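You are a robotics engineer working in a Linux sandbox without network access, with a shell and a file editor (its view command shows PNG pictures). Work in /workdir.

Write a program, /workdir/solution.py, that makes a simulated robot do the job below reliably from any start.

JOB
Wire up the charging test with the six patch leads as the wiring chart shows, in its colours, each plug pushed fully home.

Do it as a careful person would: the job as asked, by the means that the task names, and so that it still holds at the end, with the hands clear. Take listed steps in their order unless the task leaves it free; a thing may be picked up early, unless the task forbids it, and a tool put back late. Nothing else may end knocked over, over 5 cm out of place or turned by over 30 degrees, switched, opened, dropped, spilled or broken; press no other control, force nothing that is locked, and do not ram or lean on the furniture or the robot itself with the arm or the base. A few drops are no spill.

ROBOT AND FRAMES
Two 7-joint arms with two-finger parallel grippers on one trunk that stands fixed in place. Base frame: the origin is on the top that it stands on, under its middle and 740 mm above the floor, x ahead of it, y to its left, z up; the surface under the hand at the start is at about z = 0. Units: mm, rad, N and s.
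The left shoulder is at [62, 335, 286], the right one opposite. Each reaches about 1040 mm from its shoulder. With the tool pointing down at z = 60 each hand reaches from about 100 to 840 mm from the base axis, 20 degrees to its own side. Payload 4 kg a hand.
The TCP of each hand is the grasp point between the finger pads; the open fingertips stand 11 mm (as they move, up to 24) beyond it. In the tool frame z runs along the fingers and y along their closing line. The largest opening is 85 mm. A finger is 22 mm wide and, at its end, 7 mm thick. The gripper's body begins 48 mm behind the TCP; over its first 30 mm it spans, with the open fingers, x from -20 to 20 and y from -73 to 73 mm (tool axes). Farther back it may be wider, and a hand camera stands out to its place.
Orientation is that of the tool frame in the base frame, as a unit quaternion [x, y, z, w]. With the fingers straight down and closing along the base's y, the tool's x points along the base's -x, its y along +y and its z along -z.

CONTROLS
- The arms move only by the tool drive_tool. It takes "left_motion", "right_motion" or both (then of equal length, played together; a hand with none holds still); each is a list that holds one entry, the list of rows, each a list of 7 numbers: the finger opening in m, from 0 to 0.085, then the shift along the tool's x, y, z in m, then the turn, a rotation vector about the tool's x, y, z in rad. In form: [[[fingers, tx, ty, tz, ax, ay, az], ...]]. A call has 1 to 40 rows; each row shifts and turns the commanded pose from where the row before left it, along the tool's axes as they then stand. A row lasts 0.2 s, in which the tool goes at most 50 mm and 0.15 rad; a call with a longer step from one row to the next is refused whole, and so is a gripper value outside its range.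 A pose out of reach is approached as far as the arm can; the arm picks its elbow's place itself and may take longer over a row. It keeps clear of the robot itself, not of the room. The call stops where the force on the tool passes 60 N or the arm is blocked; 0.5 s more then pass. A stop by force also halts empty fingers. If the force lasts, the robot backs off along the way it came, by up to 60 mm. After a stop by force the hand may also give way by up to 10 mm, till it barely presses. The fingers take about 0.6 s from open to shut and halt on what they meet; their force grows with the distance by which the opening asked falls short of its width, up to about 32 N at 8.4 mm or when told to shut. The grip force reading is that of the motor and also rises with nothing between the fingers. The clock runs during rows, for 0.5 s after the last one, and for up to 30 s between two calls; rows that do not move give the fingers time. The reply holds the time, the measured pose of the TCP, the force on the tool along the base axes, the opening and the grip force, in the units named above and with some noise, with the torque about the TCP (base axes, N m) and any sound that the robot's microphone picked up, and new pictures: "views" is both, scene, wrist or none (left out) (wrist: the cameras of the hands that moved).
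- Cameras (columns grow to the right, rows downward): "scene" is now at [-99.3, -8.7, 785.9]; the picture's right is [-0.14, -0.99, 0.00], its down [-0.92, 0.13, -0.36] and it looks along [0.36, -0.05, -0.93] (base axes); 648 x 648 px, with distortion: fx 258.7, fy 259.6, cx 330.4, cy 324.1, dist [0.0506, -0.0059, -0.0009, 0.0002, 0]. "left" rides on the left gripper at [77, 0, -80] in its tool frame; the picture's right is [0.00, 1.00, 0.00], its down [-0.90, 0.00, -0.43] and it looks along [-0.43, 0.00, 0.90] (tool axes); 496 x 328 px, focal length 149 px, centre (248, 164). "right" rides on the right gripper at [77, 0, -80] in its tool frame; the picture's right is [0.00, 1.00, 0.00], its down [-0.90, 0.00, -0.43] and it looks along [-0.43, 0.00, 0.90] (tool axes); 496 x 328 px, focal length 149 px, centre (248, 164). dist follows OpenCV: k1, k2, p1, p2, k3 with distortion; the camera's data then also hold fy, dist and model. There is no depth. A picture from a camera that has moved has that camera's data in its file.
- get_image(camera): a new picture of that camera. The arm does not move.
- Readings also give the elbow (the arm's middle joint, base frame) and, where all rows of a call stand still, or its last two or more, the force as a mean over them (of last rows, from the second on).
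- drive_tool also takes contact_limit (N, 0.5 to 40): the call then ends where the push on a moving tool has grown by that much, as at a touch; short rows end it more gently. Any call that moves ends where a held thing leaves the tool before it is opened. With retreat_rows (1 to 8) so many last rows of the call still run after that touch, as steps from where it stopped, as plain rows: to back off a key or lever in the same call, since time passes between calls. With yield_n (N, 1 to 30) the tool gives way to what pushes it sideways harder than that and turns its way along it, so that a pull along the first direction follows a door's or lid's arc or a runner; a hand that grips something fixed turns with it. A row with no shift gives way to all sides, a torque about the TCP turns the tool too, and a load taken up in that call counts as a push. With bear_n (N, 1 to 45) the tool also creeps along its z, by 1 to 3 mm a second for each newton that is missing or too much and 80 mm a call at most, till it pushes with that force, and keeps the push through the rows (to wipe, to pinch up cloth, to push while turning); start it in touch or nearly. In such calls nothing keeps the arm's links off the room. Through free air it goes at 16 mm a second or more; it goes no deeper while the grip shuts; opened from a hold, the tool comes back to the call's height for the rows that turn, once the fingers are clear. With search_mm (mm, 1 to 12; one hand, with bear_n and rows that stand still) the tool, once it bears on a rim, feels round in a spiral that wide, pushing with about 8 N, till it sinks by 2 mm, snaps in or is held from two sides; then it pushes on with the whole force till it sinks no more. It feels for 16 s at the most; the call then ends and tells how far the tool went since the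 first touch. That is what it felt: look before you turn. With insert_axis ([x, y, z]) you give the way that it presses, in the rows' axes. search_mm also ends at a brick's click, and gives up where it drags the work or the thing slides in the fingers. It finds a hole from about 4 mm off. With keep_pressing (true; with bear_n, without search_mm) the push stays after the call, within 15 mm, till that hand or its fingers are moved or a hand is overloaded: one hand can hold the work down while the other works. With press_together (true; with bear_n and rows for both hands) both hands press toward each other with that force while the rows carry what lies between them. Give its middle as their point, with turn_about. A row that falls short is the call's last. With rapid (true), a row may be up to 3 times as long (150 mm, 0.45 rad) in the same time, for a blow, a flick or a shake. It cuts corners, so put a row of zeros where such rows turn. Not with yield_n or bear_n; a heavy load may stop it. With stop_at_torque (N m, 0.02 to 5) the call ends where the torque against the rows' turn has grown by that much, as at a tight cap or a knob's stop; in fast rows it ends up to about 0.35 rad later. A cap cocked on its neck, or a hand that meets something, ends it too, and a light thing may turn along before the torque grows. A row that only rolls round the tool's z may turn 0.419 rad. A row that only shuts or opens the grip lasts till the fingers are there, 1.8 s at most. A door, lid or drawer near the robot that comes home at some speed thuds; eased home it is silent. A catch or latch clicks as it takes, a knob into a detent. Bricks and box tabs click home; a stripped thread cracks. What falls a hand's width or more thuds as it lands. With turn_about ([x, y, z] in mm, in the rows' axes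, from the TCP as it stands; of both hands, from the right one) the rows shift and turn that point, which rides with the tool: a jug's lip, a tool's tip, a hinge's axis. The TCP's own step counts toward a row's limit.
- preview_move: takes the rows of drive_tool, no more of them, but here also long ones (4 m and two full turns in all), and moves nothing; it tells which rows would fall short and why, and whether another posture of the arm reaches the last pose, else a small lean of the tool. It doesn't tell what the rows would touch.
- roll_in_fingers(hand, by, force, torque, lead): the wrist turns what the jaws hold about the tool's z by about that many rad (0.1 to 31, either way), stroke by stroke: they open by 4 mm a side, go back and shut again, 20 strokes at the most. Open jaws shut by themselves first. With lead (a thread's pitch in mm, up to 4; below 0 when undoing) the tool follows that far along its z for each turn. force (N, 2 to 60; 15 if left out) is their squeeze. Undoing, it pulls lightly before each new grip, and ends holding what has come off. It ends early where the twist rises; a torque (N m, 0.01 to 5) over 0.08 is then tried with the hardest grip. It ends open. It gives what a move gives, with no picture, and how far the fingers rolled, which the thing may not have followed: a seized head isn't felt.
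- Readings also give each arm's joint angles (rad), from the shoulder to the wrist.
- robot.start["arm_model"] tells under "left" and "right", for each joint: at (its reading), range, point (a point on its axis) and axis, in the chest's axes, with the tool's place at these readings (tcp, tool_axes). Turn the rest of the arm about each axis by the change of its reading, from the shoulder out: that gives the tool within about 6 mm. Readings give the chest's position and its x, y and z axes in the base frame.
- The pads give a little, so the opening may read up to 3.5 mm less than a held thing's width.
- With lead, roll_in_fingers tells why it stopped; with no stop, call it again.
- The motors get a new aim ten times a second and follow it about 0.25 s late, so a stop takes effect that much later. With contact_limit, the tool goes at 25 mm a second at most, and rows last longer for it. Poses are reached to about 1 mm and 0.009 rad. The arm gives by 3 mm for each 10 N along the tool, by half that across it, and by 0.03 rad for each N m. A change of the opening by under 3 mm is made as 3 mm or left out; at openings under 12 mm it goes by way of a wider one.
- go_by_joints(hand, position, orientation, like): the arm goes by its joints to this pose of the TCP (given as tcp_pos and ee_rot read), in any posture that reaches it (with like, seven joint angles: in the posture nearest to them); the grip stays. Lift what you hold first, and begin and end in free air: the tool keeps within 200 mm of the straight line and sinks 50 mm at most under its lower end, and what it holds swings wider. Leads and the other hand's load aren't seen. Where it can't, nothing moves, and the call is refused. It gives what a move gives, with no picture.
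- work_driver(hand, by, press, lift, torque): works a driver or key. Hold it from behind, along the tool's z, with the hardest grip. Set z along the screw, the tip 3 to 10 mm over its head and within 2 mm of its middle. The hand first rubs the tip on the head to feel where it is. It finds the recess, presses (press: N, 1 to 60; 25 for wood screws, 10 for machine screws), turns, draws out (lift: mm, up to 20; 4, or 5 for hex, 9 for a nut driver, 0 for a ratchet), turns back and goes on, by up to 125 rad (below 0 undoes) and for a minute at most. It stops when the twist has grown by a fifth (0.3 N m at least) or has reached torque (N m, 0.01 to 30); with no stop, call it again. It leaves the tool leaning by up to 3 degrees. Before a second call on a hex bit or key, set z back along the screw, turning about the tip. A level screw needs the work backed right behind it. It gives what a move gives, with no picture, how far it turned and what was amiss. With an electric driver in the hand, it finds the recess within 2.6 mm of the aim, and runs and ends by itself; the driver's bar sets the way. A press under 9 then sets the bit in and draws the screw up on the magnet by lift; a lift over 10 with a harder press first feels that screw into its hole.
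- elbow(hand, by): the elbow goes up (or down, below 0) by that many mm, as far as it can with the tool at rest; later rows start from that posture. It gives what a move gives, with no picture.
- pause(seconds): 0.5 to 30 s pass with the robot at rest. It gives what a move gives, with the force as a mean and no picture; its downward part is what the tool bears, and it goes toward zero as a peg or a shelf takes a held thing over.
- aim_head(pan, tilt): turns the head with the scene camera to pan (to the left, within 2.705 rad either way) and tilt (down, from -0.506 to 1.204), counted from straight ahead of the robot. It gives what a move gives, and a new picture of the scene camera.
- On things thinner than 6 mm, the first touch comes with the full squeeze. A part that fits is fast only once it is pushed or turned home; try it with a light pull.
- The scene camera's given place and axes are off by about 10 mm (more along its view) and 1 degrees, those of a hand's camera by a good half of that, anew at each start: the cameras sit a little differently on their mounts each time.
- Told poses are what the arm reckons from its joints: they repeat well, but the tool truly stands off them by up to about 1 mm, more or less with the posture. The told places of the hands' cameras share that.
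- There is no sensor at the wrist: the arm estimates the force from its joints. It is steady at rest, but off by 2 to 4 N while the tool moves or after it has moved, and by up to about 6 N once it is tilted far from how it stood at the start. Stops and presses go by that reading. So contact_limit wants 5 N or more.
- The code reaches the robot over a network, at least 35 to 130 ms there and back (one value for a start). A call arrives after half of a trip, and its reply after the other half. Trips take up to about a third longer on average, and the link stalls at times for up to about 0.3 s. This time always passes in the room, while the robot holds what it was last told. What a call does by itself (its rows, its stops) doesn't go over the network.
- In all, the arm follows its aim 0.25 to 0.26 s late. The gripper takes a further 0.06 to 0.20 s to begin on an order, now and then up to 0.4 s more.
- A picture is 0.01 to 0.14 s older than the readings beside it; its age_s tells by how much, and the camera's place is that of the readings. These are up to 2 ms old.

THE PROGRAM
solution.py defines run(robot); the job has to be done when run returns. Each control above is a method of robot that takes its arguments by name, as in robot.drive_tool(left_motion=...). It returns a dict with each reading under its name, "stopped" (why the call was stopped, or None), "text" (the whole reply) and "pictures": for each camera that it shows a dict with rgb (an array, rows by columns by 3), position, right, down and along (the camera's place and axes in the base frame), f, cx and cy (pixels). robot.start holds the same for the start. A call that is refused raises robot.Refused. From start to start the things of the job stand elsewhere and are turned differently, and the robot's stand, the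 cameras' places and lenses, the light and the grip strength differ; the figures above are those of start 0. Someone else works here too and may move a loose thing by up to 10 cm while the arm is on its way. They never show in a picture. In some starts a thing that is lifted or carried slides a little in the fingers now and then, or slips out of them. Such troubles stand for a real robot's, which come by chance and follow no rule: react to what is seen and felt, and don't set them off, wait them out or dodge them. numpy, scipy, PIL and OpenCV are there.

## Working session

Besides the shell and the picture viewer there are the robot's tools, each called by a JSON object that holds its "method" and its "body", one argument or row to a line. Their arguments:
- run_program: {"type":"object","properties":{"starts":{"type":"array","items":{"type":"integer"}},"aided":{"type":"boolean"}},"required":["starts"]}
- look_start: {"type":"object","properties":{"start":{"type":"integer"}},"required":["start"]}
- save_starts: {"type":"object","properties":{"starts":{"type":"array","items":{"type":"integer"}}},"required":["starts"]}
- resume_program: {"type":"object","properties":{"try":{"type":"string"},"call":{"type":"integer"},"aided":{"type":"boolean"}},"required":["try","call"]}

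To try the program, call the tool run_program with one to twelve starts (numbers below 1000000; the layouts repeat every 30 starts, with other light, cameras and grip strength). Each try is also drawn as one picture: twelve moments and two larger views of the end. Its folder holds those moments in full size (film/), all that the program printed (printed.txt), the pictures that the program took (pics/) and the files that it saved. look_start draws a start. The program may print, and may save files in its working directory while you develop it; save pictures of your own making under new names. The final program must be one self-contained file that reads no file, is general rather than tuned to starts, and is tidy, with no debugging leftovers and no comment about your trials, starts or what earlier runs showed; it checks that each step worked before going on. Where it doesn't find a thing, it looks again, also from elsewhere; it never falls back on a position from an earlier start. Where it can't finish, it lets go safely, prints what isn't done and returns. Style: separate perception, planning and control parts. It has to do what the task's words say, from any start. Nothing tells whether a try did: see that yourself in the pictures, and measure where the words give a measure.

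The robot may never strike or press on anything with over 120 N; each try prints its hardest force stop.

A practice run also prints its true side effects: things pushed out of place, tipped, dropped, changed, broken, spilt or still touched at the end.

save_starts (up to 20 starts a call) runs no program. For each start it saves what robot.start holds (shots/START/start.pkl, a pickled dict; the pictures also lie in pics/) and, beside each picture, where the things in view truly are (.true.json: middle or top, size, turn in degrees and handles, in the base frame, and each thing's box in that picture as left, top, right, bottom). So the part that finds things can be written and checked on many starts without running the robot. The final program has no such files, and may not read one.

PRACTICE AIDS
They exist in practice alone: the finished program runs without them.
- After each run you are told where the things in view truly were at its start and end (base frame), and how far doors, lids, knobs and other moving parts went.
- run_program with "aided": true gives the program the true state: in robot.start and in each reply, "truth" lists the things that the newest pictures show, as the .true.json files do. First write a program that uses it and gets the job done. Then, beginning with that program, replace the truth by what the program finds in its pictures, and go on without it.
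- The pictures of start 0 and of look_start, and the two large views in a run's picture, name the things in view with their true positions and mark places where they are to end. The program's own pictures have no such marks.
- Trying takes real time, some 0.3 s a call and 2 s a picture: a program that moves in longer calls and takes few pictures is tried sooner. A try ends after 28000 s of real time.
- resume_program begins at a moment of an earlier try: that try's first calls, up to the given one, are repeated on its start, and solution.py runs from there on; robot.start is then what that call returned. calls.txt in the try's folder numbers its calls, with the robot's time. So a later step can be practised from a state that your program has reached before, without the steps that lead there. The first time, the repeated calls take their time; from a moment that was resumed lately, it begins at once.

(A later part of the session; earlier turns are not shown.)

View /workdir/view/a.png

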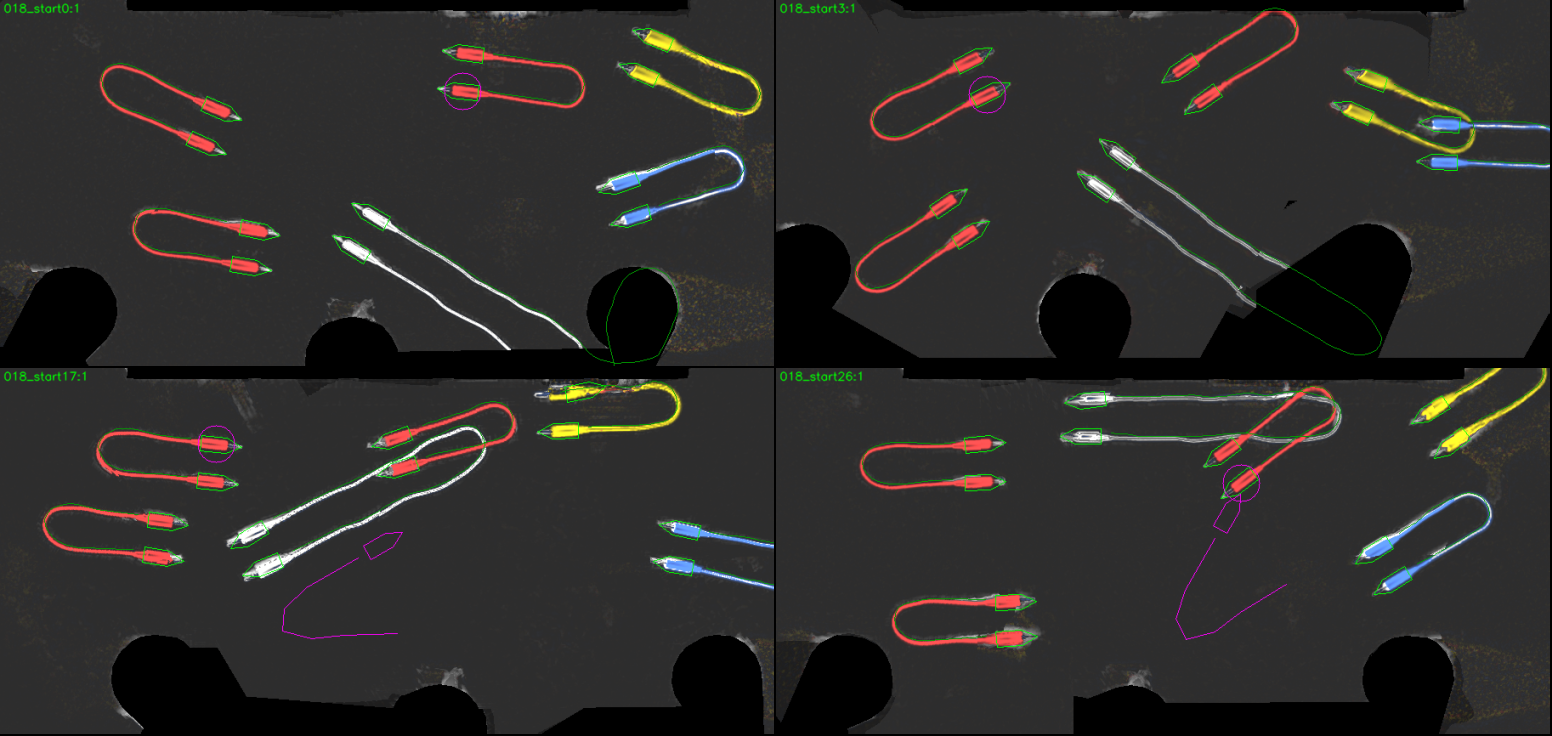

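```bash
cd /workdir && wc -l src/*.py && cat src/10_base.py src/20_panel.py
```

```text
  139 src/10_base.py
  153 src/20_panel.py
  342 src/30_leads.py
  181 src/50_reach.py
  414 src/60_plan.py
  117 src/70_hand.py
  156 src/80_bench.py
  239 src/85_act.py
   85 src/90_job.py
 1826 total
"""Wires up the charging test with six patch leads.

Lengths are in mm and angles in rad, in the robot's base frame. Places on the bench are also given
in the frame of the instrument row: u along it from the charger's minus socket, out from its front
toward the robot, z up from the bench.
"""
import itertools
from collections import Counter, namedtuple

import cv2
import numpy as np
from scipy.optimize import least_squares
from scipy.spatial import cKDTree
from scipy.spatial.transform import Rotation

rad = np.radians
UP = np.array([0.0, 0.0, 1.0])
HANDS = ('left', 'right')

# ======================================================================================================
# The job and its things
# ======================================================================================================

SOCKETS = {'charger -': 0, 'charger +': 44, 'switch IN': 134, 'switch OUT': 174,
           'ammeter A': 238, 'ammeter COM': 267, 'ammeter V': 296,
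           'bank +': 356, 'bank -': 392, 'bank S-': 428, 'bank S+': 464,
           'voltmeter A': 524, 'voltmeter COM': 553, 'voltmeter V': 582}
SOCKET_U = np.array(list(SOCKETS.values()), float)
SOCKET_HEIGHT = 50.0
CHART = (('red', 'charger +', 'switch IN'), ('red', 'switch OUT', 'ammeter A'), ('red', 'ammeter COM', 'bank +'),
         ('black', 'charger -', 'bank -'), ('blue', 'bank S-', 'voltmeter COM'), ('yellow', 'bank S+', 'voltmeter V'))
COLOURS = ('red', 'yellow', 'blue', 'black')
INSTRUMENTS = {'charger': (-40, 90, 122), 'switch': (112, 198, 118), 'ammeter': (223, 311, 162),
               'bank': (336, 484, 110), 'voltmeter': (509, 597, 162)}  # from u, to u, height
WALL_U = 860.0

# A plug along its own axis, from its middle: the pin's tip, the body's two ends, the boot's end.
TIP, FRONT, REAR, TAIL = 30.0, 12.0, -18.0, -30.0
PIN_RADIUS, BODY_RADIUS, BOOT_RADIUS, CORD_RADIUS = 2.0, 6.0, 4.5, 2.2
PIN_LENGTH, STANDS_OUT = TIP - FRONT, FRONT - TAIL
LOOP_REACH = 160.0  # how far from the panel the loop of a wired short lead reaches
CORD_LENGTH = {'red': 240.0, 'yellow': 240.0, 'blue': 240.0, 'black': 560.0}

# The robot. The right arm is the mirror image of the left one.
SIDE = {'left': 1.0, 'right': -1.0}
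SHOULDER = np.array([60.0, 330.0, 285.7])
UPPER_ARM, FOREARM, WRIST_TO_TCP = 420.8, 314.4, 309.5
ARM_RADIUS, MAST_RADIUS, MAST_FOOT_RADIUS, MAST_FOOT_HEIGHT = 48.0, 25.0, 70.0, 145.0
CAMERA_IN_TOOL = np.array([77.0, 0.0, -80.0])

# ======================================================================================================
# Geometry
# ======================================================================================================


def unit(v):
    v = np.asarray(v, float)
    return v / np.maximum(np.linalg.norm(v, axis=-1, keepdims=True), 1e-9)


def wrap(angle):
    return (angle + np.pi) % (2 * np.pi) - np.pi


def heading(yaw):
    return np.array([np.cos(yaw), np.sin(yaw), 0.0])


def turn(rotation_vector):
    return cv2.Rodrigues(np.asarray(rotation_vector, float))[0]


def turn_between(axes, other):
    """The rotation vector, in the first axes, that turns them into the other ones."""
    return Rotation.from_matrix(axes.T @ other).as_rotvec()


def tool_axes(yaw, tilt=0.0, roll=0.0):
    """Fingers down and the camera behind them, facing yaw; the fingertips lead by tilt."""
    c, s = np.cos(tilt), np.sin(tilt)
    return turn([0, 0, yaw]) @ turn([roll, 0, 0]) @ np.array([[-c, 0, s], [0, 1, 0], [-s, 0, -c]])


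def lean_of(axes):
    """The yaw, tilt and roll from which tool_axes makes these axes."""
    side = axes[:, 1]
    yaw, roll = np.arctan2(-side[0], side[1]), np.arcsin(np.clip(side[2], -1, 1))
    ahead = heading(yaw)
    return yaw, np.arctan2(ahead @ axes[:, 2], -ahead @ axes[:, 0]), roll


def grid(origin, across, down, columns, rows):
    return origin + np.arange(columns)[None, :, None] * across + np.arange(rows)[:, None, None] * down


class Pose(namedtuple('Pose', 'position axes')):
    def shifted(self, by):
        return Pose(self.position + by, self.axes)

    def to_base(self, points):
        return self.position + np.asarray(points, float) @ self.axes.T

    def to_tool(self, points):
        return (np.asarray(points, float) - self.position) @ self.axes


class Panel:
    """The common front of the instrument row, and the colour of the plug in each socket that has one."""

    def __init__(self, x, y, yaw):
        self.values, self.yaw = np.array([x, y, yaw]), yaw
        self.origin = np.array([x, y, 0.0])
        self.inward, self.along = heading(yaw), heading(yaw - np.pi / 2)
        self.sockets = self.at(SOCKET_U, 0, SOCKET_HEIGHT)
        self.plugged = {}

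    def at(self, u, out, z=0.0):
        u, out, z = (np.asarray(v, float)[..., None] for v in (u, out, z))
        return self.origin + u * self.along - out * self.inward + z * UP

    def local(self, points):
        offset = np.asarray(points, float) - self.origin
        return offset @ self.along, -offset @ self.inward, offset[..., 2]

    def socket(self, name, out=0.0):
        return self.at(SOCKETS[name], out, SOCKET_HEIGHT)

    def depth_in_loops(self, points, spans):
        """How deep each point lies under loops of cord that stand on these spans of u; below 0 outside."""
        u, out, _ = self.local(points)
        depths = [50 - np.hypot(np.maximum(np.abs(u - (a + b) / 2) - abs(b - a) / 2 + 30, 0), np.maximum(out - LOOP_REACH + 50, 0))
                  for a, b in spans]
        return np.max(depths, 0) if depths else np.full(u.shape, -np.inf)

    def loops(self, links):
        """The spans of u between the plugs that these links have in their sockets."""
        ends = [[SOCKETS[socket] for socket in link[1:] if socket in self.plugged] for link in links]
        return [(min(us), max(us)) for us in ends if us]


# ======================================================================================================
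# Perception: cameras and the instrument row
# ======================================================================================================


class View:
    """A picture and its camera, corrected by the mount's error (shift and turn in the camera's axes)."""

    def __init__(self, picture, mount=np.zeros(6)):
        self.rgb = picture['rgb']
        self.focal = np.array([picture['f'], picture.get('fy', picture['f'])])
        self.centre = np.array([picture['cx'], picture['cy']]) - 0.5
        self.distortion = picture.get('dist')
        told = np.stack([picture['right'], picture['down'], picture['along']], 1)
        self.position = picture['position'] + told @ mount[:3]
        self.axes = told @ turn(mount[3:])

    def project(self, points):
        seen = (np.asarray(points, float) - self.position) @ self.axes
        xy = seen[..., :2] / np.maximum(seen[..., 2:], 1e-3)
        if self.distortion is not None:
            k1, k2, p1, p2, k3 = self.distortion
            x, y = np.clip(xy[..., 0], -2, 2), np.clip(xy[..., 1], -2, 2)
            r2 = x * x + y * y
            gain = 1 + r2 * (k1 + r2 * (k2 + r2 * k3))
            xy = np.stack([x * gain + 2 * p1 * x * y + p2 * (r2 + 2 * x * x),
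                           y * gain + p1 * (r2 + 2 * y * y) + 2 * p2 * x * y], -1)
        return np.clip(xy * self.focal + self.centre, -5000, 5000)

    def cast(self, points, origin, normal):
        """Where the lines of sight through the points meet a plane."""
        rays = np.asarray(points, float) - self.position
        return self.position + rays * ((origin - self.position) @ normal / (rays @ normal))[..., None]

    def sample(self, points, image=None, smoothing=cv2.INTER_LINEAR):
        """The picture, or an image of its size, at a two-dimensional array of points."""
        pixels = self.project(points).astype(np.float32)
        return cv2.remap(self.rgb if image is None else image, pixels[..., 0], pixels[..., 1], smoothing)


def instrument_marks():
    """Places (u, out, z) with the colour that they must show (+1) or must not show (-1)."""
    marks = []
    for name, colour in (('ammeter', 0), ('voltmeter', 1), ('bank', 2)):
        first, last, height = INSTRUMENTS[name]
        for u in np.linspace(first + 6, last - 6, 6):
            marks += [(u, -6, height, colour, 1), (u, -22, height, colour, 1), (u, 12, 0, colour, -1)]
            if name == 'bank':
                marks += [(u, 0, 10, colour, 1), (u, 0, 25, colour, 1)]
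            else:
                marks += [(u, -60, height, colour, -1), (u, 0, height - 45, colour, -0.3)]
        marks += [(u, -6, height, colour, -1) for u in (first - 8, last + 8)]
    return np.array(marks)


def instrument_colours(rgb, bench):
    """How much each pixel looks like the ammeter, the voltmeter and the bank, from 0 to 1."""
    red, green, blue = np.moveaxis(np.log((rgb + 8.0) / (bench + 8.0)), -1, 0)
    warm, pale = red - green, blue - green
    return np.dstack([np.clip(-pale / 0.3 - 1, 0, 1) * np.clip(2.5 - warm / 0.16, 0, 1),
                      np.clip(warm / 0.16 - 1.8, 0, 1) * np.clip(1 - pale / 0.1, 0, 1),
                      np.clip((blue - red) / 0.4 - 1.2, 0, 1)]).astype(np.float32)


def find_panel(view, xs, ys, yaws):
    """The best of the given poses of the instrument row by its colours, and how well it fits (up to 1)."""
    floor = grid(np.array([160.0, -250, 0]), np.array([10.0, 0, 0]), np.array([0, 10.0, 0]), 20, 50)
    shown = view.sample(floor).reshape(-1, 3)
    colours = instrument_colours(view.rgb, np.median(shown[shown.any(1)], 0))
    marks = instrument_marks()
    shifts = np.array([(x, y, 0) for x in xs for y in ys], float)
    best = (-np.inf, None)
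    for yaw in yaws:
        points = shifts[:, None] + Panel(0, 0, yaw).at(*marks[:, :3].T)
        scores = view.sample(points, colours)[:, np.arange(len(marks)), marks[:, 3].astype(int)] @ marks[:, 4]
        if scores.max() > best[0]:
            best = (scores.max(), Panel(*shifts[scores > scores.max() - 0.5].mean(0)[:2], yaw))
    return best[1], best[0] / (marks[:, 4] > 0).sum()


def ring_score(image, per_mm):
    """The share of the colour variation within 10 mm of each pixel that is the same all round it."""
    reach = int(10 * per_mm)
    radius = np.hypot(*np.mgrid[-reach:reach + 1, -reach:reach + 1]) / per_mm
    image = image.astype(np.float32)
    disc = (radius < 10).astype(np.float32)
    mean = cv2.filter2D(image, -1, disc / disc.sum())
    spread = (cv2.filter2D(image * image, -1, disc / disc.sum()) - mean * mean).sum(2)
    explained = 0
    for inner in range(10):
        ring = ((radius >= inner) & (radius < inner + 1)).astype(np.float32)
        ring_mean = cv2.filter2D(image, -1, ring / ring.sum())
        explained = explained + ring.sum() / disc.sum() * ((ring_mean - mean) ** 2).sum(2)
    return explained / (spread + 100)


def peak_offset(before, peak, after):
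    return 0.5 * (before - after) / min(before - 2 * peak + after, -1e-9)


def find_rings(view, panel, slack):
    """The middles of all socket rings that show within slack of the row of sockets."""
    per_mm, margin = 2, slack + 12
    points = grid(panel.at(-margin, 0, SOCKET_HEIGHT + margin), panel.along / per_mm, -UP / per_mm,
                  int((SOCKET_U[-1] + 2 * margin) * per_mm), int(2 * margin * per_mm))
    score = ring_score(view.sample(points, smoothing=cv2.INTER_CUBIC), per_mm)
    peaks = (score == cv2.dilate(score, np.ones((21, 21)))) & (score > 0.68)
    peaks[[0, -1]] = peaks[:, [0, -1]] = False
    return np.array([points[row, column] + panel.along * peak_offset(*score[row, column - 1:column + 2]) / per_mm
                     - UP * peak_offset(*score[row - 1:row + 2, column]) / per_mm
                     for row, column in zip(*np.nonzero(peaks))]).reshape(-1, 3)


def find_sockets(view, panel, slack):
    """The pixel of each socket (by its number) that shows, where the row may be off by up to slack."""
    rings = find_rings(view, panel, slack)
    foot = panel.at(panel.local(view.position)[0], 0)
    tolerance = 2.0 if slack > 10 else 2.5
    best, found = 0, {}
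    for depth, swing in itertools.product(np.arange(-slack, slack + 1, 2.5), np.linspace(-1, 1, 7) * slack / 700):
        moved = Panel(*(foot + depth * panel.inward + turn(swing * UP) @ (panel.origin - foot))[:2], panel.yaw + swing)
        offsets = view.cast(rings, moved.origin, moved.inward)[:, None] - moved.sockets
        shifts = offsets[(np.linalg.norm(offsets, axis=2) < slack) & (np.abs(offsets[..., 2]) < 16)]
        agreement = np.maximum(1 - (np.linalg.norm(offsets - shifts[:, None, None], axis=3) / tolerance) ** 2, 0)
        scores = agreement.sum((1, 2))
        if len(scores) and scores.max() > best:
            best = scores.max()
            found = {int(socket): view.project(rings[ring]) for ring, socket in np.argwhere(agreement[scores.argmax()])}
    return found


def adjust(panel, sightings):
    """Fits the panel and both hand cameras' mounts to sightings (hand, picture, found sockets).

    Returns the panel, the mounts and the typical misfit in pixels.
    """
    def pixel_errors(values):
        sockets = Panel(*values[:3]).sockets
        mounts = dict(zip(HANDS, values[3:15].reshape(2, 6)))
        errors = []
        for (hand, picture, found), slip in zip(sightings, values[15:].reshape(-1, 6)):
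            view = View(picture, mounts[hand] + slip * [0.3, 0.3, 0.3, 0.0007, 0.0007, 0.0007])
            errors.append((view.project(sockets[list(found)]) - list(found.values())).ravel())
        return np.concatenate(errors)

    def misfit(values):
        mounts = values[3:15].reshape(2, 6) / [5, 5, 7, 0.01, 0.01, 0.01]
        return np.concatenate([pixel_errors(values) / 0.15, mounts.ravel(), values[15:]])

    fit = least_squares(misfit, np.r_[panel.values, np.zeros(12 + 6 * len(sightings))], loss='soft_l1', x_scale='jac')
    return Panel(*fit.x[:3]), dict(zip(HANDS, fit.x[3:15].reshape(2, 6))), np.median(np.abs(pixel_errors(fit.x)))
```

```bash
cd /workdir && cat src/30_leads.py
```

```text
# ======================================================================================================
# Perception: leads on the bench
# ======================================================================================================

X_STEP, Y_STEP = np.eye(3)[:2]
CORD_STEP = 4.0  # between the points along a cord
# By what share each colour darkens the bench in red, green and blue.
DARKENING = np.array([[0.12, 0.80, 0.72], [0.04, 0.18, 0.78], [0.80, 0.48, 0.06], [0.80, 0.78, 0.72]], np.float32)
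FINGER_OUTLINE = np.array([(x, side * y, z) for x, y, z in ((11, 23, 25), (18, 38, -15), (20, 68, -56), (-20, 68, -56))
                           for side in (-1, 1)], float)


class Plug(namedtuple('Plug', 'colour centre yaw score')):
    """A plug that lies on the bench with its pin toward yaw."""
    WIDTH, READS = 2 * BODY_RADIUS, (9.5, 14.0)  # READS: the opening of fingers that hold it

    def at(self, along, across=0.0):
        along, across = (np.asarray(v, float)[..., None] for v in (along, across))
        return self.centre + along * heading(self.yaw) + across * heading(self.yaw + np.pi / 2)

    def spine(self):
        return self.at(np.arange(TAIL, TIP + 1, 4))


class Bight(Plug):
    """A place on a cord that runs along yaw there."""
    WIDTH, READS = 2 * CORD_RADIUS, (0.8, 4.5)

    def spine(self):
        return self.at(np.arange(-20, 21, 4))


class Lead(namedtuple('Lead', 'colour plugs cord socket')):
    """A lead's loose plugs, points along its cord from the first plug on, and the socket that it hangs from."""

    def spine(self):
        return np.vstack([self.cord] + [plug.spine() for plug in self.plugs])

    def curl(self, plug):
        """1 if the cord bends round to the plug's right, -1 if to its left."""
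        runs = np.diff(self.cord, axis=0)
        bend = wrap(np.diff(np.arctan2(runs[:, 1], runs[:, 0]))).sum()
        return 1 if (bend > 0) == (plug is self.plugs[0]) else -1


def pillar(x, y, radius, height):
    angles = np.linspace(0, 2 * np.pi, 20)
    return np.array([(x + radius * np.cos(a), y + radius * np.sin(a), z) for a in angles for z in (0, height)])


def hidden_by(view, solid, points):
    """Which of the points, all at one height, lie behind or within a convex solid as the camera sees it."""
    height = points[0, 0, 2]
    solid = solid.copy()
    solid[:, 2] = np.minimum(solid[:, 2], height + 0.8 * (view.position[2] - height))
    outline = view.cast(solid, height * UP, UP) - points[0, 0]
    mask = np.zeros(points.shape[:2], np.uint8)
    cv2.fillConvexPoly(mask, cv2.convexHull(np.round(outline[:, 1::-1]).astype(np.int32)), 1)
    return mask > 0


def sharpness(view, pose, panel, points):
    """With how many pixels a millimetre of the bench shows at each point; 0 where it doesn't show."""
    in_picture = np.zeros(view.rgb.shape[:2], np.uint8)
    in_picture[2:-2, 2:-2] = 1
    fingers = view.project(pose.to_base(FINGER_OUTLINE))
    fingers = np.vstack([fingers, fingers + [0, 400]])
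    cv2.fillConvexPoly(in_picture, cv2.convexHull(fingers.astype(np.int32)), 0)
    rays = points - view.position
    depth = rays @ view.axes[:, 2]
    u, out, _ = panel.local(points)
    shows = (view.sample(points, in_picture, cv2.INTER_NEAREST) > 0) & (depth > 20)
    shows &= ((out > 3) | (u < -50) | (u > 610)) & (out > -60) & (u > -285) & (u < WALL_U) & (points[..., 0] > -45)
    solids = [pillar(0, 0, ARM_RADIUS + 5, 100), pillar(-20, 0, 95, MAST_FOOT_HEIGHT).clip([-150, -42, 85], [75, 42, 150])]
    solids += [pillar(SHOULDER[0], side * SHOULDER[1], ARM_RADIUS + 4, 330) for side in (-1, 1)]
    for first, last, height in INSTRUMENTS.values():
        solids.append(np.array([panel.at(a, b, c) for a in (first - 3, last + 3) for b in (2, -60) for c in (0, height + 2)]))
        if height > 150:
            solids.append(np.array([panel.at(a, b, c) for a in (first + 20, last - 20) for b in (15, 0) for c in (70, 116)]))
    for socket in panel.plugged:
        solids.append(np.array([panel.socket(socket, out) + side * panel.along + rise * UP
                                for out in (0, STANDS_OUT - 6) for side in (-9, 9) for rise in (-7, 7)]))
    for solid in solids:
        shows &= ~hidden_by(view, solid, points)
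    fineness = view.focal[0] * -rays[..., 2] / (np.maximum(depth, 20) * np.linalg.norm(rays, axis=2))
    return np.where(shows & (fineness > 0.3), fineness, 0).astype(np.float32)


def blur_within(image, mask, sigma):
    """The image smoothed from the pixels of the mask alone, and how much of them there is about."""
    weight = cv2.GaussianBlur(mask.astype(np.float32), (0, 0), sigma)[..., None]
    return cv2.GaussianBlur(image * mask[..., None], (0, 0), sigma) / (weight + 1e-6), weight


def bare_bench(image, shows):
    """The top view with everything narrow painted over, and by what share each pixel is a narrow dip."""
    dimmest = (blur_within(image, shows, 0.8)[0] / np.median(image[shows], 0)).min(2) * shows
    disc = cv2.getStructuringElement(cv2.MORPH_ELLIPSE, (21, 21))
    around = cv2.erode(np.where(shows, cv2.dilate(dimmest, disc), 9).astype(np.float32), disc)
    dip = (1 - dimmest / (around + 1e-6)) * shows
    bare = shows & (cv2.dilate((dip > 0.28).astype(np.uint8), np.ones((5, 5))) == 0)
    (near, weight), (far, _) = blur_within(image, bare, 3.5), blur_within(image, bare, 10)
    share = np.clip(weight / 0.15, 0, 1)
    return share * near + (1 - share) * far + 1e-3, dip


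def colour_cover(image, shows):
    """How much of each pixel of a top view each lead colour covers, and how well lit it is (up to 1)."""
    image = image.astype(np.float32) + 6
    bench, dip = bare_bench(image, shows)
    ratio = image / bench
    darker = 1 - ratio / np.maximum(ratio.max(2, keepdims=True), 1)
    hue = unit(DARKENING - 0.45 * DARKENING.mean(1, keepdims=True))
    likeness = (darker - 0.45 * darker.mean(2, keepdims=True)) @ hue.T
    amount = darker @ (DARKENING / (DARKENING ** 2).sum(1, keepdims=True)).T
    brownish = (ratio[..., 0] - ratio[..., 2]) / (ratio.mean(2) + 0.1)
    amount[..., -1] = np.minimum(amount[..., -1], dip / 0.7) * np.clip(1.4 - 4 * brownish, 0.3, 1)
    ahead = (likeness - np.sort(likeness, 2)[..., -2:].mean(2, keepdims=True)) / (np.abs(likeness).max(2, keepdims=True) + 0.02)
    cover = np.clip(amount, 0, 1) * np.clip(0.5 + 15 * ahead, 0, 1) * shows[..., None]
    light = bench[..., 1] / np.percentile(bench[..., 1][shows], 70)
    return cover.astype(np.float32), cv2.erode(np.where(shows, np.minimum(light, 1), 1).astype(np.float32), np.ones((15, 15)))


class Ground:
    """A top view of part of the bench at one height, a pixel for each millimetre: the cover of each colour."""

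    def __init__(self, corner, size):
        self.corner = np.array(corner, float)
        self.cover = np.zeros((*size, len(COLOURS)), np.float32)
        self.sharpness = np.zeros(size, np.float32)
        self.fresh = True  # nothing was moved since all of it was last unseen

    def add(self, view, pose, panel):
        """Takes over what the view shows about as well as it is known, or better."""
        middle = (view.position - self.corner)[:2].astype(int)
        low, high = np.maximum(middle - 420, 0), np.minimum(middle + 420, self.sharpness.shape)
        window = np.s_[low[0]:high[0], low[1]:high[1]]
        points = grid(self.corner + [*low, 0], Y_STEP, X_STEP, *(high - low)[::-1])
        fineness = sharpness(view, pose, panel, points)
        if not fineness.any():
            return
        cover, light = colour_cover(view.sample(points, smoothing=cv2.INTER_CUBIC), fineness > 0)
        from_edge = cv2.distanceTransform((fineness > 0).astype(np.uint8), cv2.DIST_L2, 3)
        fineness *= (0.6 + 0.4 * light) * np.minimum(0.7 + from_edge / 40, 1)
        better = fineness > 0.9 * self.sharpness[window]
        self.cover[window][better], self.sharpness[window][better] = cover[better], fineness[better]

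    def near(self, points, reach):
        """The mask of the cells within reach of any of the points."""
        mask = np.zeros(self.sharpness.shape, np.uint8)
        for row, column in np.round(np.reshape(points, (-1, 3)) - self.corner)[:, :2].astype(int).tolist():
            cv2.circle(mask, (column, row), int(reach), 1, -1)
        return mask > 0

    def forget(self, points=None, reach=0):
        """Marks the ground round the points, or all of it, as unseen."""
        stale = np.s_[:] if points is None else self.near(points, reach)
        self.cover[stale], self.sharpness[stale], self.fresh = 0, 0, points is None

    def read(self, image, points):
        cells = (np.asarray(points, float) - self.corner).astype(np.float32)
        flat = cells.reshape(-1, 3)
        flat = np.vstack([flat, np.zeros((-len(flat) % 256, 3), np.float32)]).reshape(-1, 256, 3)
        values = cv2.remap(image, flat[..., 1], flat[..., 0], cv2.INTER_LINEAR)
        return values.reshape(-1, *image.shape[2:])[:cells.size // 3].reshape(cells.shape[:-1] + image.shape[2:])

    def layer(self, colour):
        return np.ascontiguousarray(self.cover[..., COLOURS.index(colour)])

    def points_of(self, mask):
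        return self.corner + np.pad(np.argwhere(mask), ((0, 0), (0, 1)))


def plug_scores(ground, layer, centres, yaws):
    """How much like a plug the layer looks for each pair of a centre and a yaw (near 1 for a clean one)."""
    ahead = np.stack([np.cos(yaws), np.sin(yaws), 0 * yaws], -1)[:, None]
    aside = np.cross(UP, ahead)

    def cover(along, across):
        places = np.array(list(itertools.product(along, across)), float)
        return ground.read(layer, centres[:, None] + places[:, :1] * ahead + places[:, 1:] * aside).mean(1)

    quarters = [cover(along, side * np.array([2.5, 4.3])) for along in ((-16, -12, -8, -5), (-1, 2, 6, 10)) for side in (-1, 1)]
    body = 0.5 * np.mean(quarters, 0) + 0.5 * np.min(quarters, 0)
    return (body + 0.2 * cover((-20, -23, -26), (-1, 1)) + 0.1 * cover((-30, -33, -36), (0,))
            - 0.7 * cover(np.arange(REAR - 6, FRONT + 1, 5), (-11, -9, 9, 11))
            - 0.45 * cover(FRONT + np.array([3, 5, 8]), (-5, -3.5, 3.5, 5)) - 0.2 * cover((-26, -29, -32), (-6, 6))) / 1.15


def find_plugs(ground, colour, least=0.42):
    """The plugs of this colour that lie on the ground, the clearest first."""
    layer = ground.layer(colour)
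    thickness = cv2.GaussianBlur(layer, (0, 0), 3.5)
    seeds = ground.points_of((thickness > 0.42) & (thickness >= cv2.dilate(thickness, np.ones((7, 7)))))
    coarse = np.array(list(itertools.product(np.arange(-15, 19, 3.0), (-2, 0, 2), rad(np.arange(0, 360, 12)))))
    fine = np.array(list(itertools.product(np.arange(-2, 2.1, 1), np.arange(-1.5, 1.6, 0.75), rad(np.arange(-8, 9, 2)))))
    found = []
    for seed in seeds:
        plug = Plug(colour, seed, 0.0, 0.0)
        for trials in (coarse, fine):
            yaws = plug.yaw + trials[:, 2]
            ahead = np.stack([np.cos(yaws), np.sin(yaws), 0 * yaws], -1)
            centres = plug.centre + trials[:, :1] * ahead + trials[:, 1:2] * np.cross(UP, ahead)
            scores = plug_scores(ground, layer, centres, yaws)
            best = scores.argmax()
            plug = Plug(colour, np.r_[centres[best, :2], BODY_RADIUS], wrap(yaws[best]), scores[best])
        found.append(plug)
    plugs = []
    for plug in sorted(found, key=lambda plug: -plug.score):
        body = plug.at([REAR, -8, 2, FRONT - 2])
        if plug.score > least and all(gap_between(body, other.at(np.arange(TAIL, FRONT, 3))) > 8 for other in plugs):
            plugs.append(plug)
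    return plugs


def gap_between(points, others):
    """The least distance, seen from above, between two sets of points."""
    if not len(points) or not len(others):
        return np.inf
    return cKDTree(others[:, :2]).query(points[:, :2])[0].min()


def cord_courses(ground, plug):
    """Follows the plug's cord step by step; yields the likeliest courses so far, their headings and costs."""
    bends, width = np.array([-0.42, -0.26, -0.12, 0, 0.12, 0.26, 0.42]), 400
    own = ground.layer(plug.colour)
    layer = np.maximum(np.minimum(cv2.GaussianBlur(own, (0, 0), 0.8) / 0.45, 1),
                       np.where(ground.sharpness > 0, 0.6 * (ground.cover.sum(2) - own), 0.55)).astype(np.float32)
    courses = plug.at(TAIL)[None, None]
    angles, costs = np.array([plug.yaw + np.pi]), np.zeros(1)
    for _ in range(int(1.15 * CORD_LENGTH[plug.colour] / CORD_STEP)):
        parents = np.repeat(np.arange(len(angles)), len(bends))
        angles = (angles[:, None] + bends).ravel()
        places = courses[parents, -1] + CORD_STEP * np.stack([np.cos(angles), np.sin(angles), 0 * angles], 1)
        costs = (costs[:, None] + 2.5 * bends ** 2).ravel() + 1 - ground.read(layer, places)
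        order = np.argsort(costs)
        cells = np.round(np.c_[places[:, :2] / 1.5, wrap(angles) / 0.15]).astype(np.int64) @ [1 << 24, 1 << 10, 1]
        kept = order[np.sort(np.unique(cells[order], return_index=True)[1])[:width]]
        angles, costs = angles[kept], costs[kept]
        courses = np.concatenate([courses[parents[kept]], places[kept, None]], 1)
        yield courses, angles, costs


def follow_cord(ground, plug):
    """The plug's cord for as far as it shows well."""
    return min(((costs[0] - 0.5 * courses.shape[1], courses[0]) for courses, _, costs in cord_courses(ground, plug)),
               key=lambda entry: entry[0])[1]


def trace_cord(ground, plug, ends):
    """For each of the ends (plugs) how badly the plug's cord leads there, and its course."""
    length = CORD_LENGTH[plug.colour]
    best = [(np.inf, None)] * len(ends)
    for courses, angles, costs in cord_courses(ground, plug) if ends else ():
        run = (courses.shape[1] - 1) * CORD_STEP
        for index, end in enumerate(ends) if run > 0.7 * length else ():
            parallax = 2 + end.centre[2] / 3
            totals = (costs + (np.linalg.norm((courses[:, -1] - end.at(TAIL))[:, :2], axis=1) / parallax) ** 2
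                      + 3 * wrap(angles - end.yaw) ** 2 + ((run - length) / (0.06 * length)) ** 2)
            if totals.min() < best[index][0]:
                best[index] = (totals.min(), courses[totals.argmin()])
    return [(cost * CORD_STEP / length, course) for cost, course in best]


def find_leads(ground, panel, colour, loose, sockets):
    """The leads of one colour: so many loose ones, and those that hang from the sockets."""
    loops = panel.loops(link for link in CHART if link[0] == colour)
    plugs = [plug for plug in find_plugs(ground, colour) if plug.score > 0.75 or panel.depth_in_loops(plug.centre, loops) < -30]
    plugs = plugs[:2 * loose + len(sockets) + 3]
    ends = plugs + [Plug(colour, panel.socket(socket, FRONT), panel.yaw, 3.0) for socket in sockets]
    links = {}
    for first, plug in enumerate(plugs):
        for second, (cost, course) in enumerate(trace_cord(ground, plug, ends[first + 1:]), first + 1):
            within_reach = np.linalg.norm(plug.at(TAIL) - ends[second].at(TAIL)) < CORD_LENGTH[colour] + 15
            if cost < 0.45 or within_reach and (second >= len(plugs) or colour != 'red'):
                links[first, second] = (1 - min(cost, 0.8) + plug.score + ends[second].score,
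                                        course if cost < 0.45 else None)
    choices = [choice for size in range(loose + len(sockets) + 1) for choice in itertools.combinations(links, size)
               if len(set(itertools.chain(*choice))) == 2 * size and sum(b < len(plugs) for _, b in choice) <= loose]
    chosen = max(choices, key=lambda choice: sum(links[pair][0] for pair in choice))
    leads = [Lead(colour, (plugs[a], plugs[b]), links[a, b][1], None) if b < len(plugs) else
             Lead(colour, (plugs[a],), links[a, b][1], sockets[b - len(plugs)]) for a, b in chosen]
    singles = [plug for index, plug in enumerate(plugs) if plug.score > 0.6 and not any(index in pair for pair in chosen)]
    leads += [Lead(colour, (plug,), None, None) for plug in singles[:loose - sum(len(lead.plugs) == 2 for lead in leads)]]
    return [lead._replace(cord=follow_cord(ground, lead.plugs[0])) if lead.cord is None else lead for lead in leads]


def plug_outlines(centre, axis):
    """Points round the ends of the plug's pin, body and boot."""
    aside = unit(np.cross(UP, axis))
    angles = np.linspace(0, 2 * np.pi, 24, endpoint=False)[:, None]
    circle = np.cos(angles) * aside + np.sin(angles) * np.cross(axis, aside)
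    return [np.vstack([centre + along * axis + radius * circle for along, radius in ends]) for ends in (
        ((TIP, 0.6 * PIN_RADIUS), (TIP - 1.5, PIN_RADIUS), (FRONT, PIN_RADIUS)),
        ((FRONT, BODY_RADIUS), (REAR, BODY_RADIUS)), ((REAR, BOOT_RADIUS), (TAIL, CORD_RADIUS)))]


def silhouette(outlines, size, blur):
    """How much of each pixel the convex outlines (columns and rows) cover."""
    finer = 6
    image = np.zeros((size[0] * finer, size[1] * finer), np.uint8)
    for outline in outlines:
        corners = np.round(((outline + 0.5) * finer - 0.5) * 16).astype(np.int32)
        cv2.fillConvexPoly(image, cv2.convexHull(corners), 255, cv2.LINE_8, 4)
    return cv2.GaussianBlur(cv2.resize(image.astype(np.float32) / 255, size[::-1], interpolation=cv2.INTER_AREA), (0, 0), blur)


def descend(cost, start, steps, rounds=4):
    """The values near start with the least cost, by steps that are halved in each round."""
    best, least = np.array(start, float), cost(np.array(start, float))
    for scale in 0.5 ** np.arange(rounds):
        for _ in range(12):
            trials = [best + sign * scale * step for step in steps for sign in (-1, 1)]
            costs = [cost(trial) for trial in trials]
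            if min(costs) >= least:
                break
            best, least = trials[int(np.argmin(costs))], min(costs)
    return best, least


def measure_plug(view, ground, plug):
    """The plug's place refined by fitting its outline to a ground that was made from this view alone."""
    points = grid(plug.at(-40, -20), heading(plug.yaw), heading(plug.yaw + np.pi / 2), 70, 41)
    on_ground = view.cast(points, ground.corner, UP)
    cover = ground.read(ground.layer(plug.colour), on_ground)
    covered = 1 - np.clip(ground.read(ground.cover, on_ground).sum(2) - cover, 0, 1)
    weight = covered * (ground.read(ground.sharpness, on_ground) > 0.2)
    weight[:, :12] = 0
    if plug.colour == 'black':
        weight[17:24, 50:] = 0
    frame = np.stack([heading(plug.yaw), heading(plug.yaw + np.pi / 2)], 1)

    def misfit(values):
        outlines = plug_outlines(plug.at(*values[:2]), heading(plug.yaw + values[2]))[1:]
        shape = silhouette([(view.cast(outline, plug.centre, UP) - points[0, 0]) @ frame for outline in outlines], cover.shape, 1.0)
        gain = np.clip((weight * shape * cover).sum() / ((weight * shape * shape).sum() + 1e-6), 0.5, 1.2)
        return (weight * (cover - gain * shape) ** 2).sum()

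    values, _ = descend(misfit, np.zeros(3), np.diag([1.6, 1.2, 0.06]))
    return plug._replace(centre=plug.at(*values[:2]), yaw=wrap(plug.yaw + values[2]))
```

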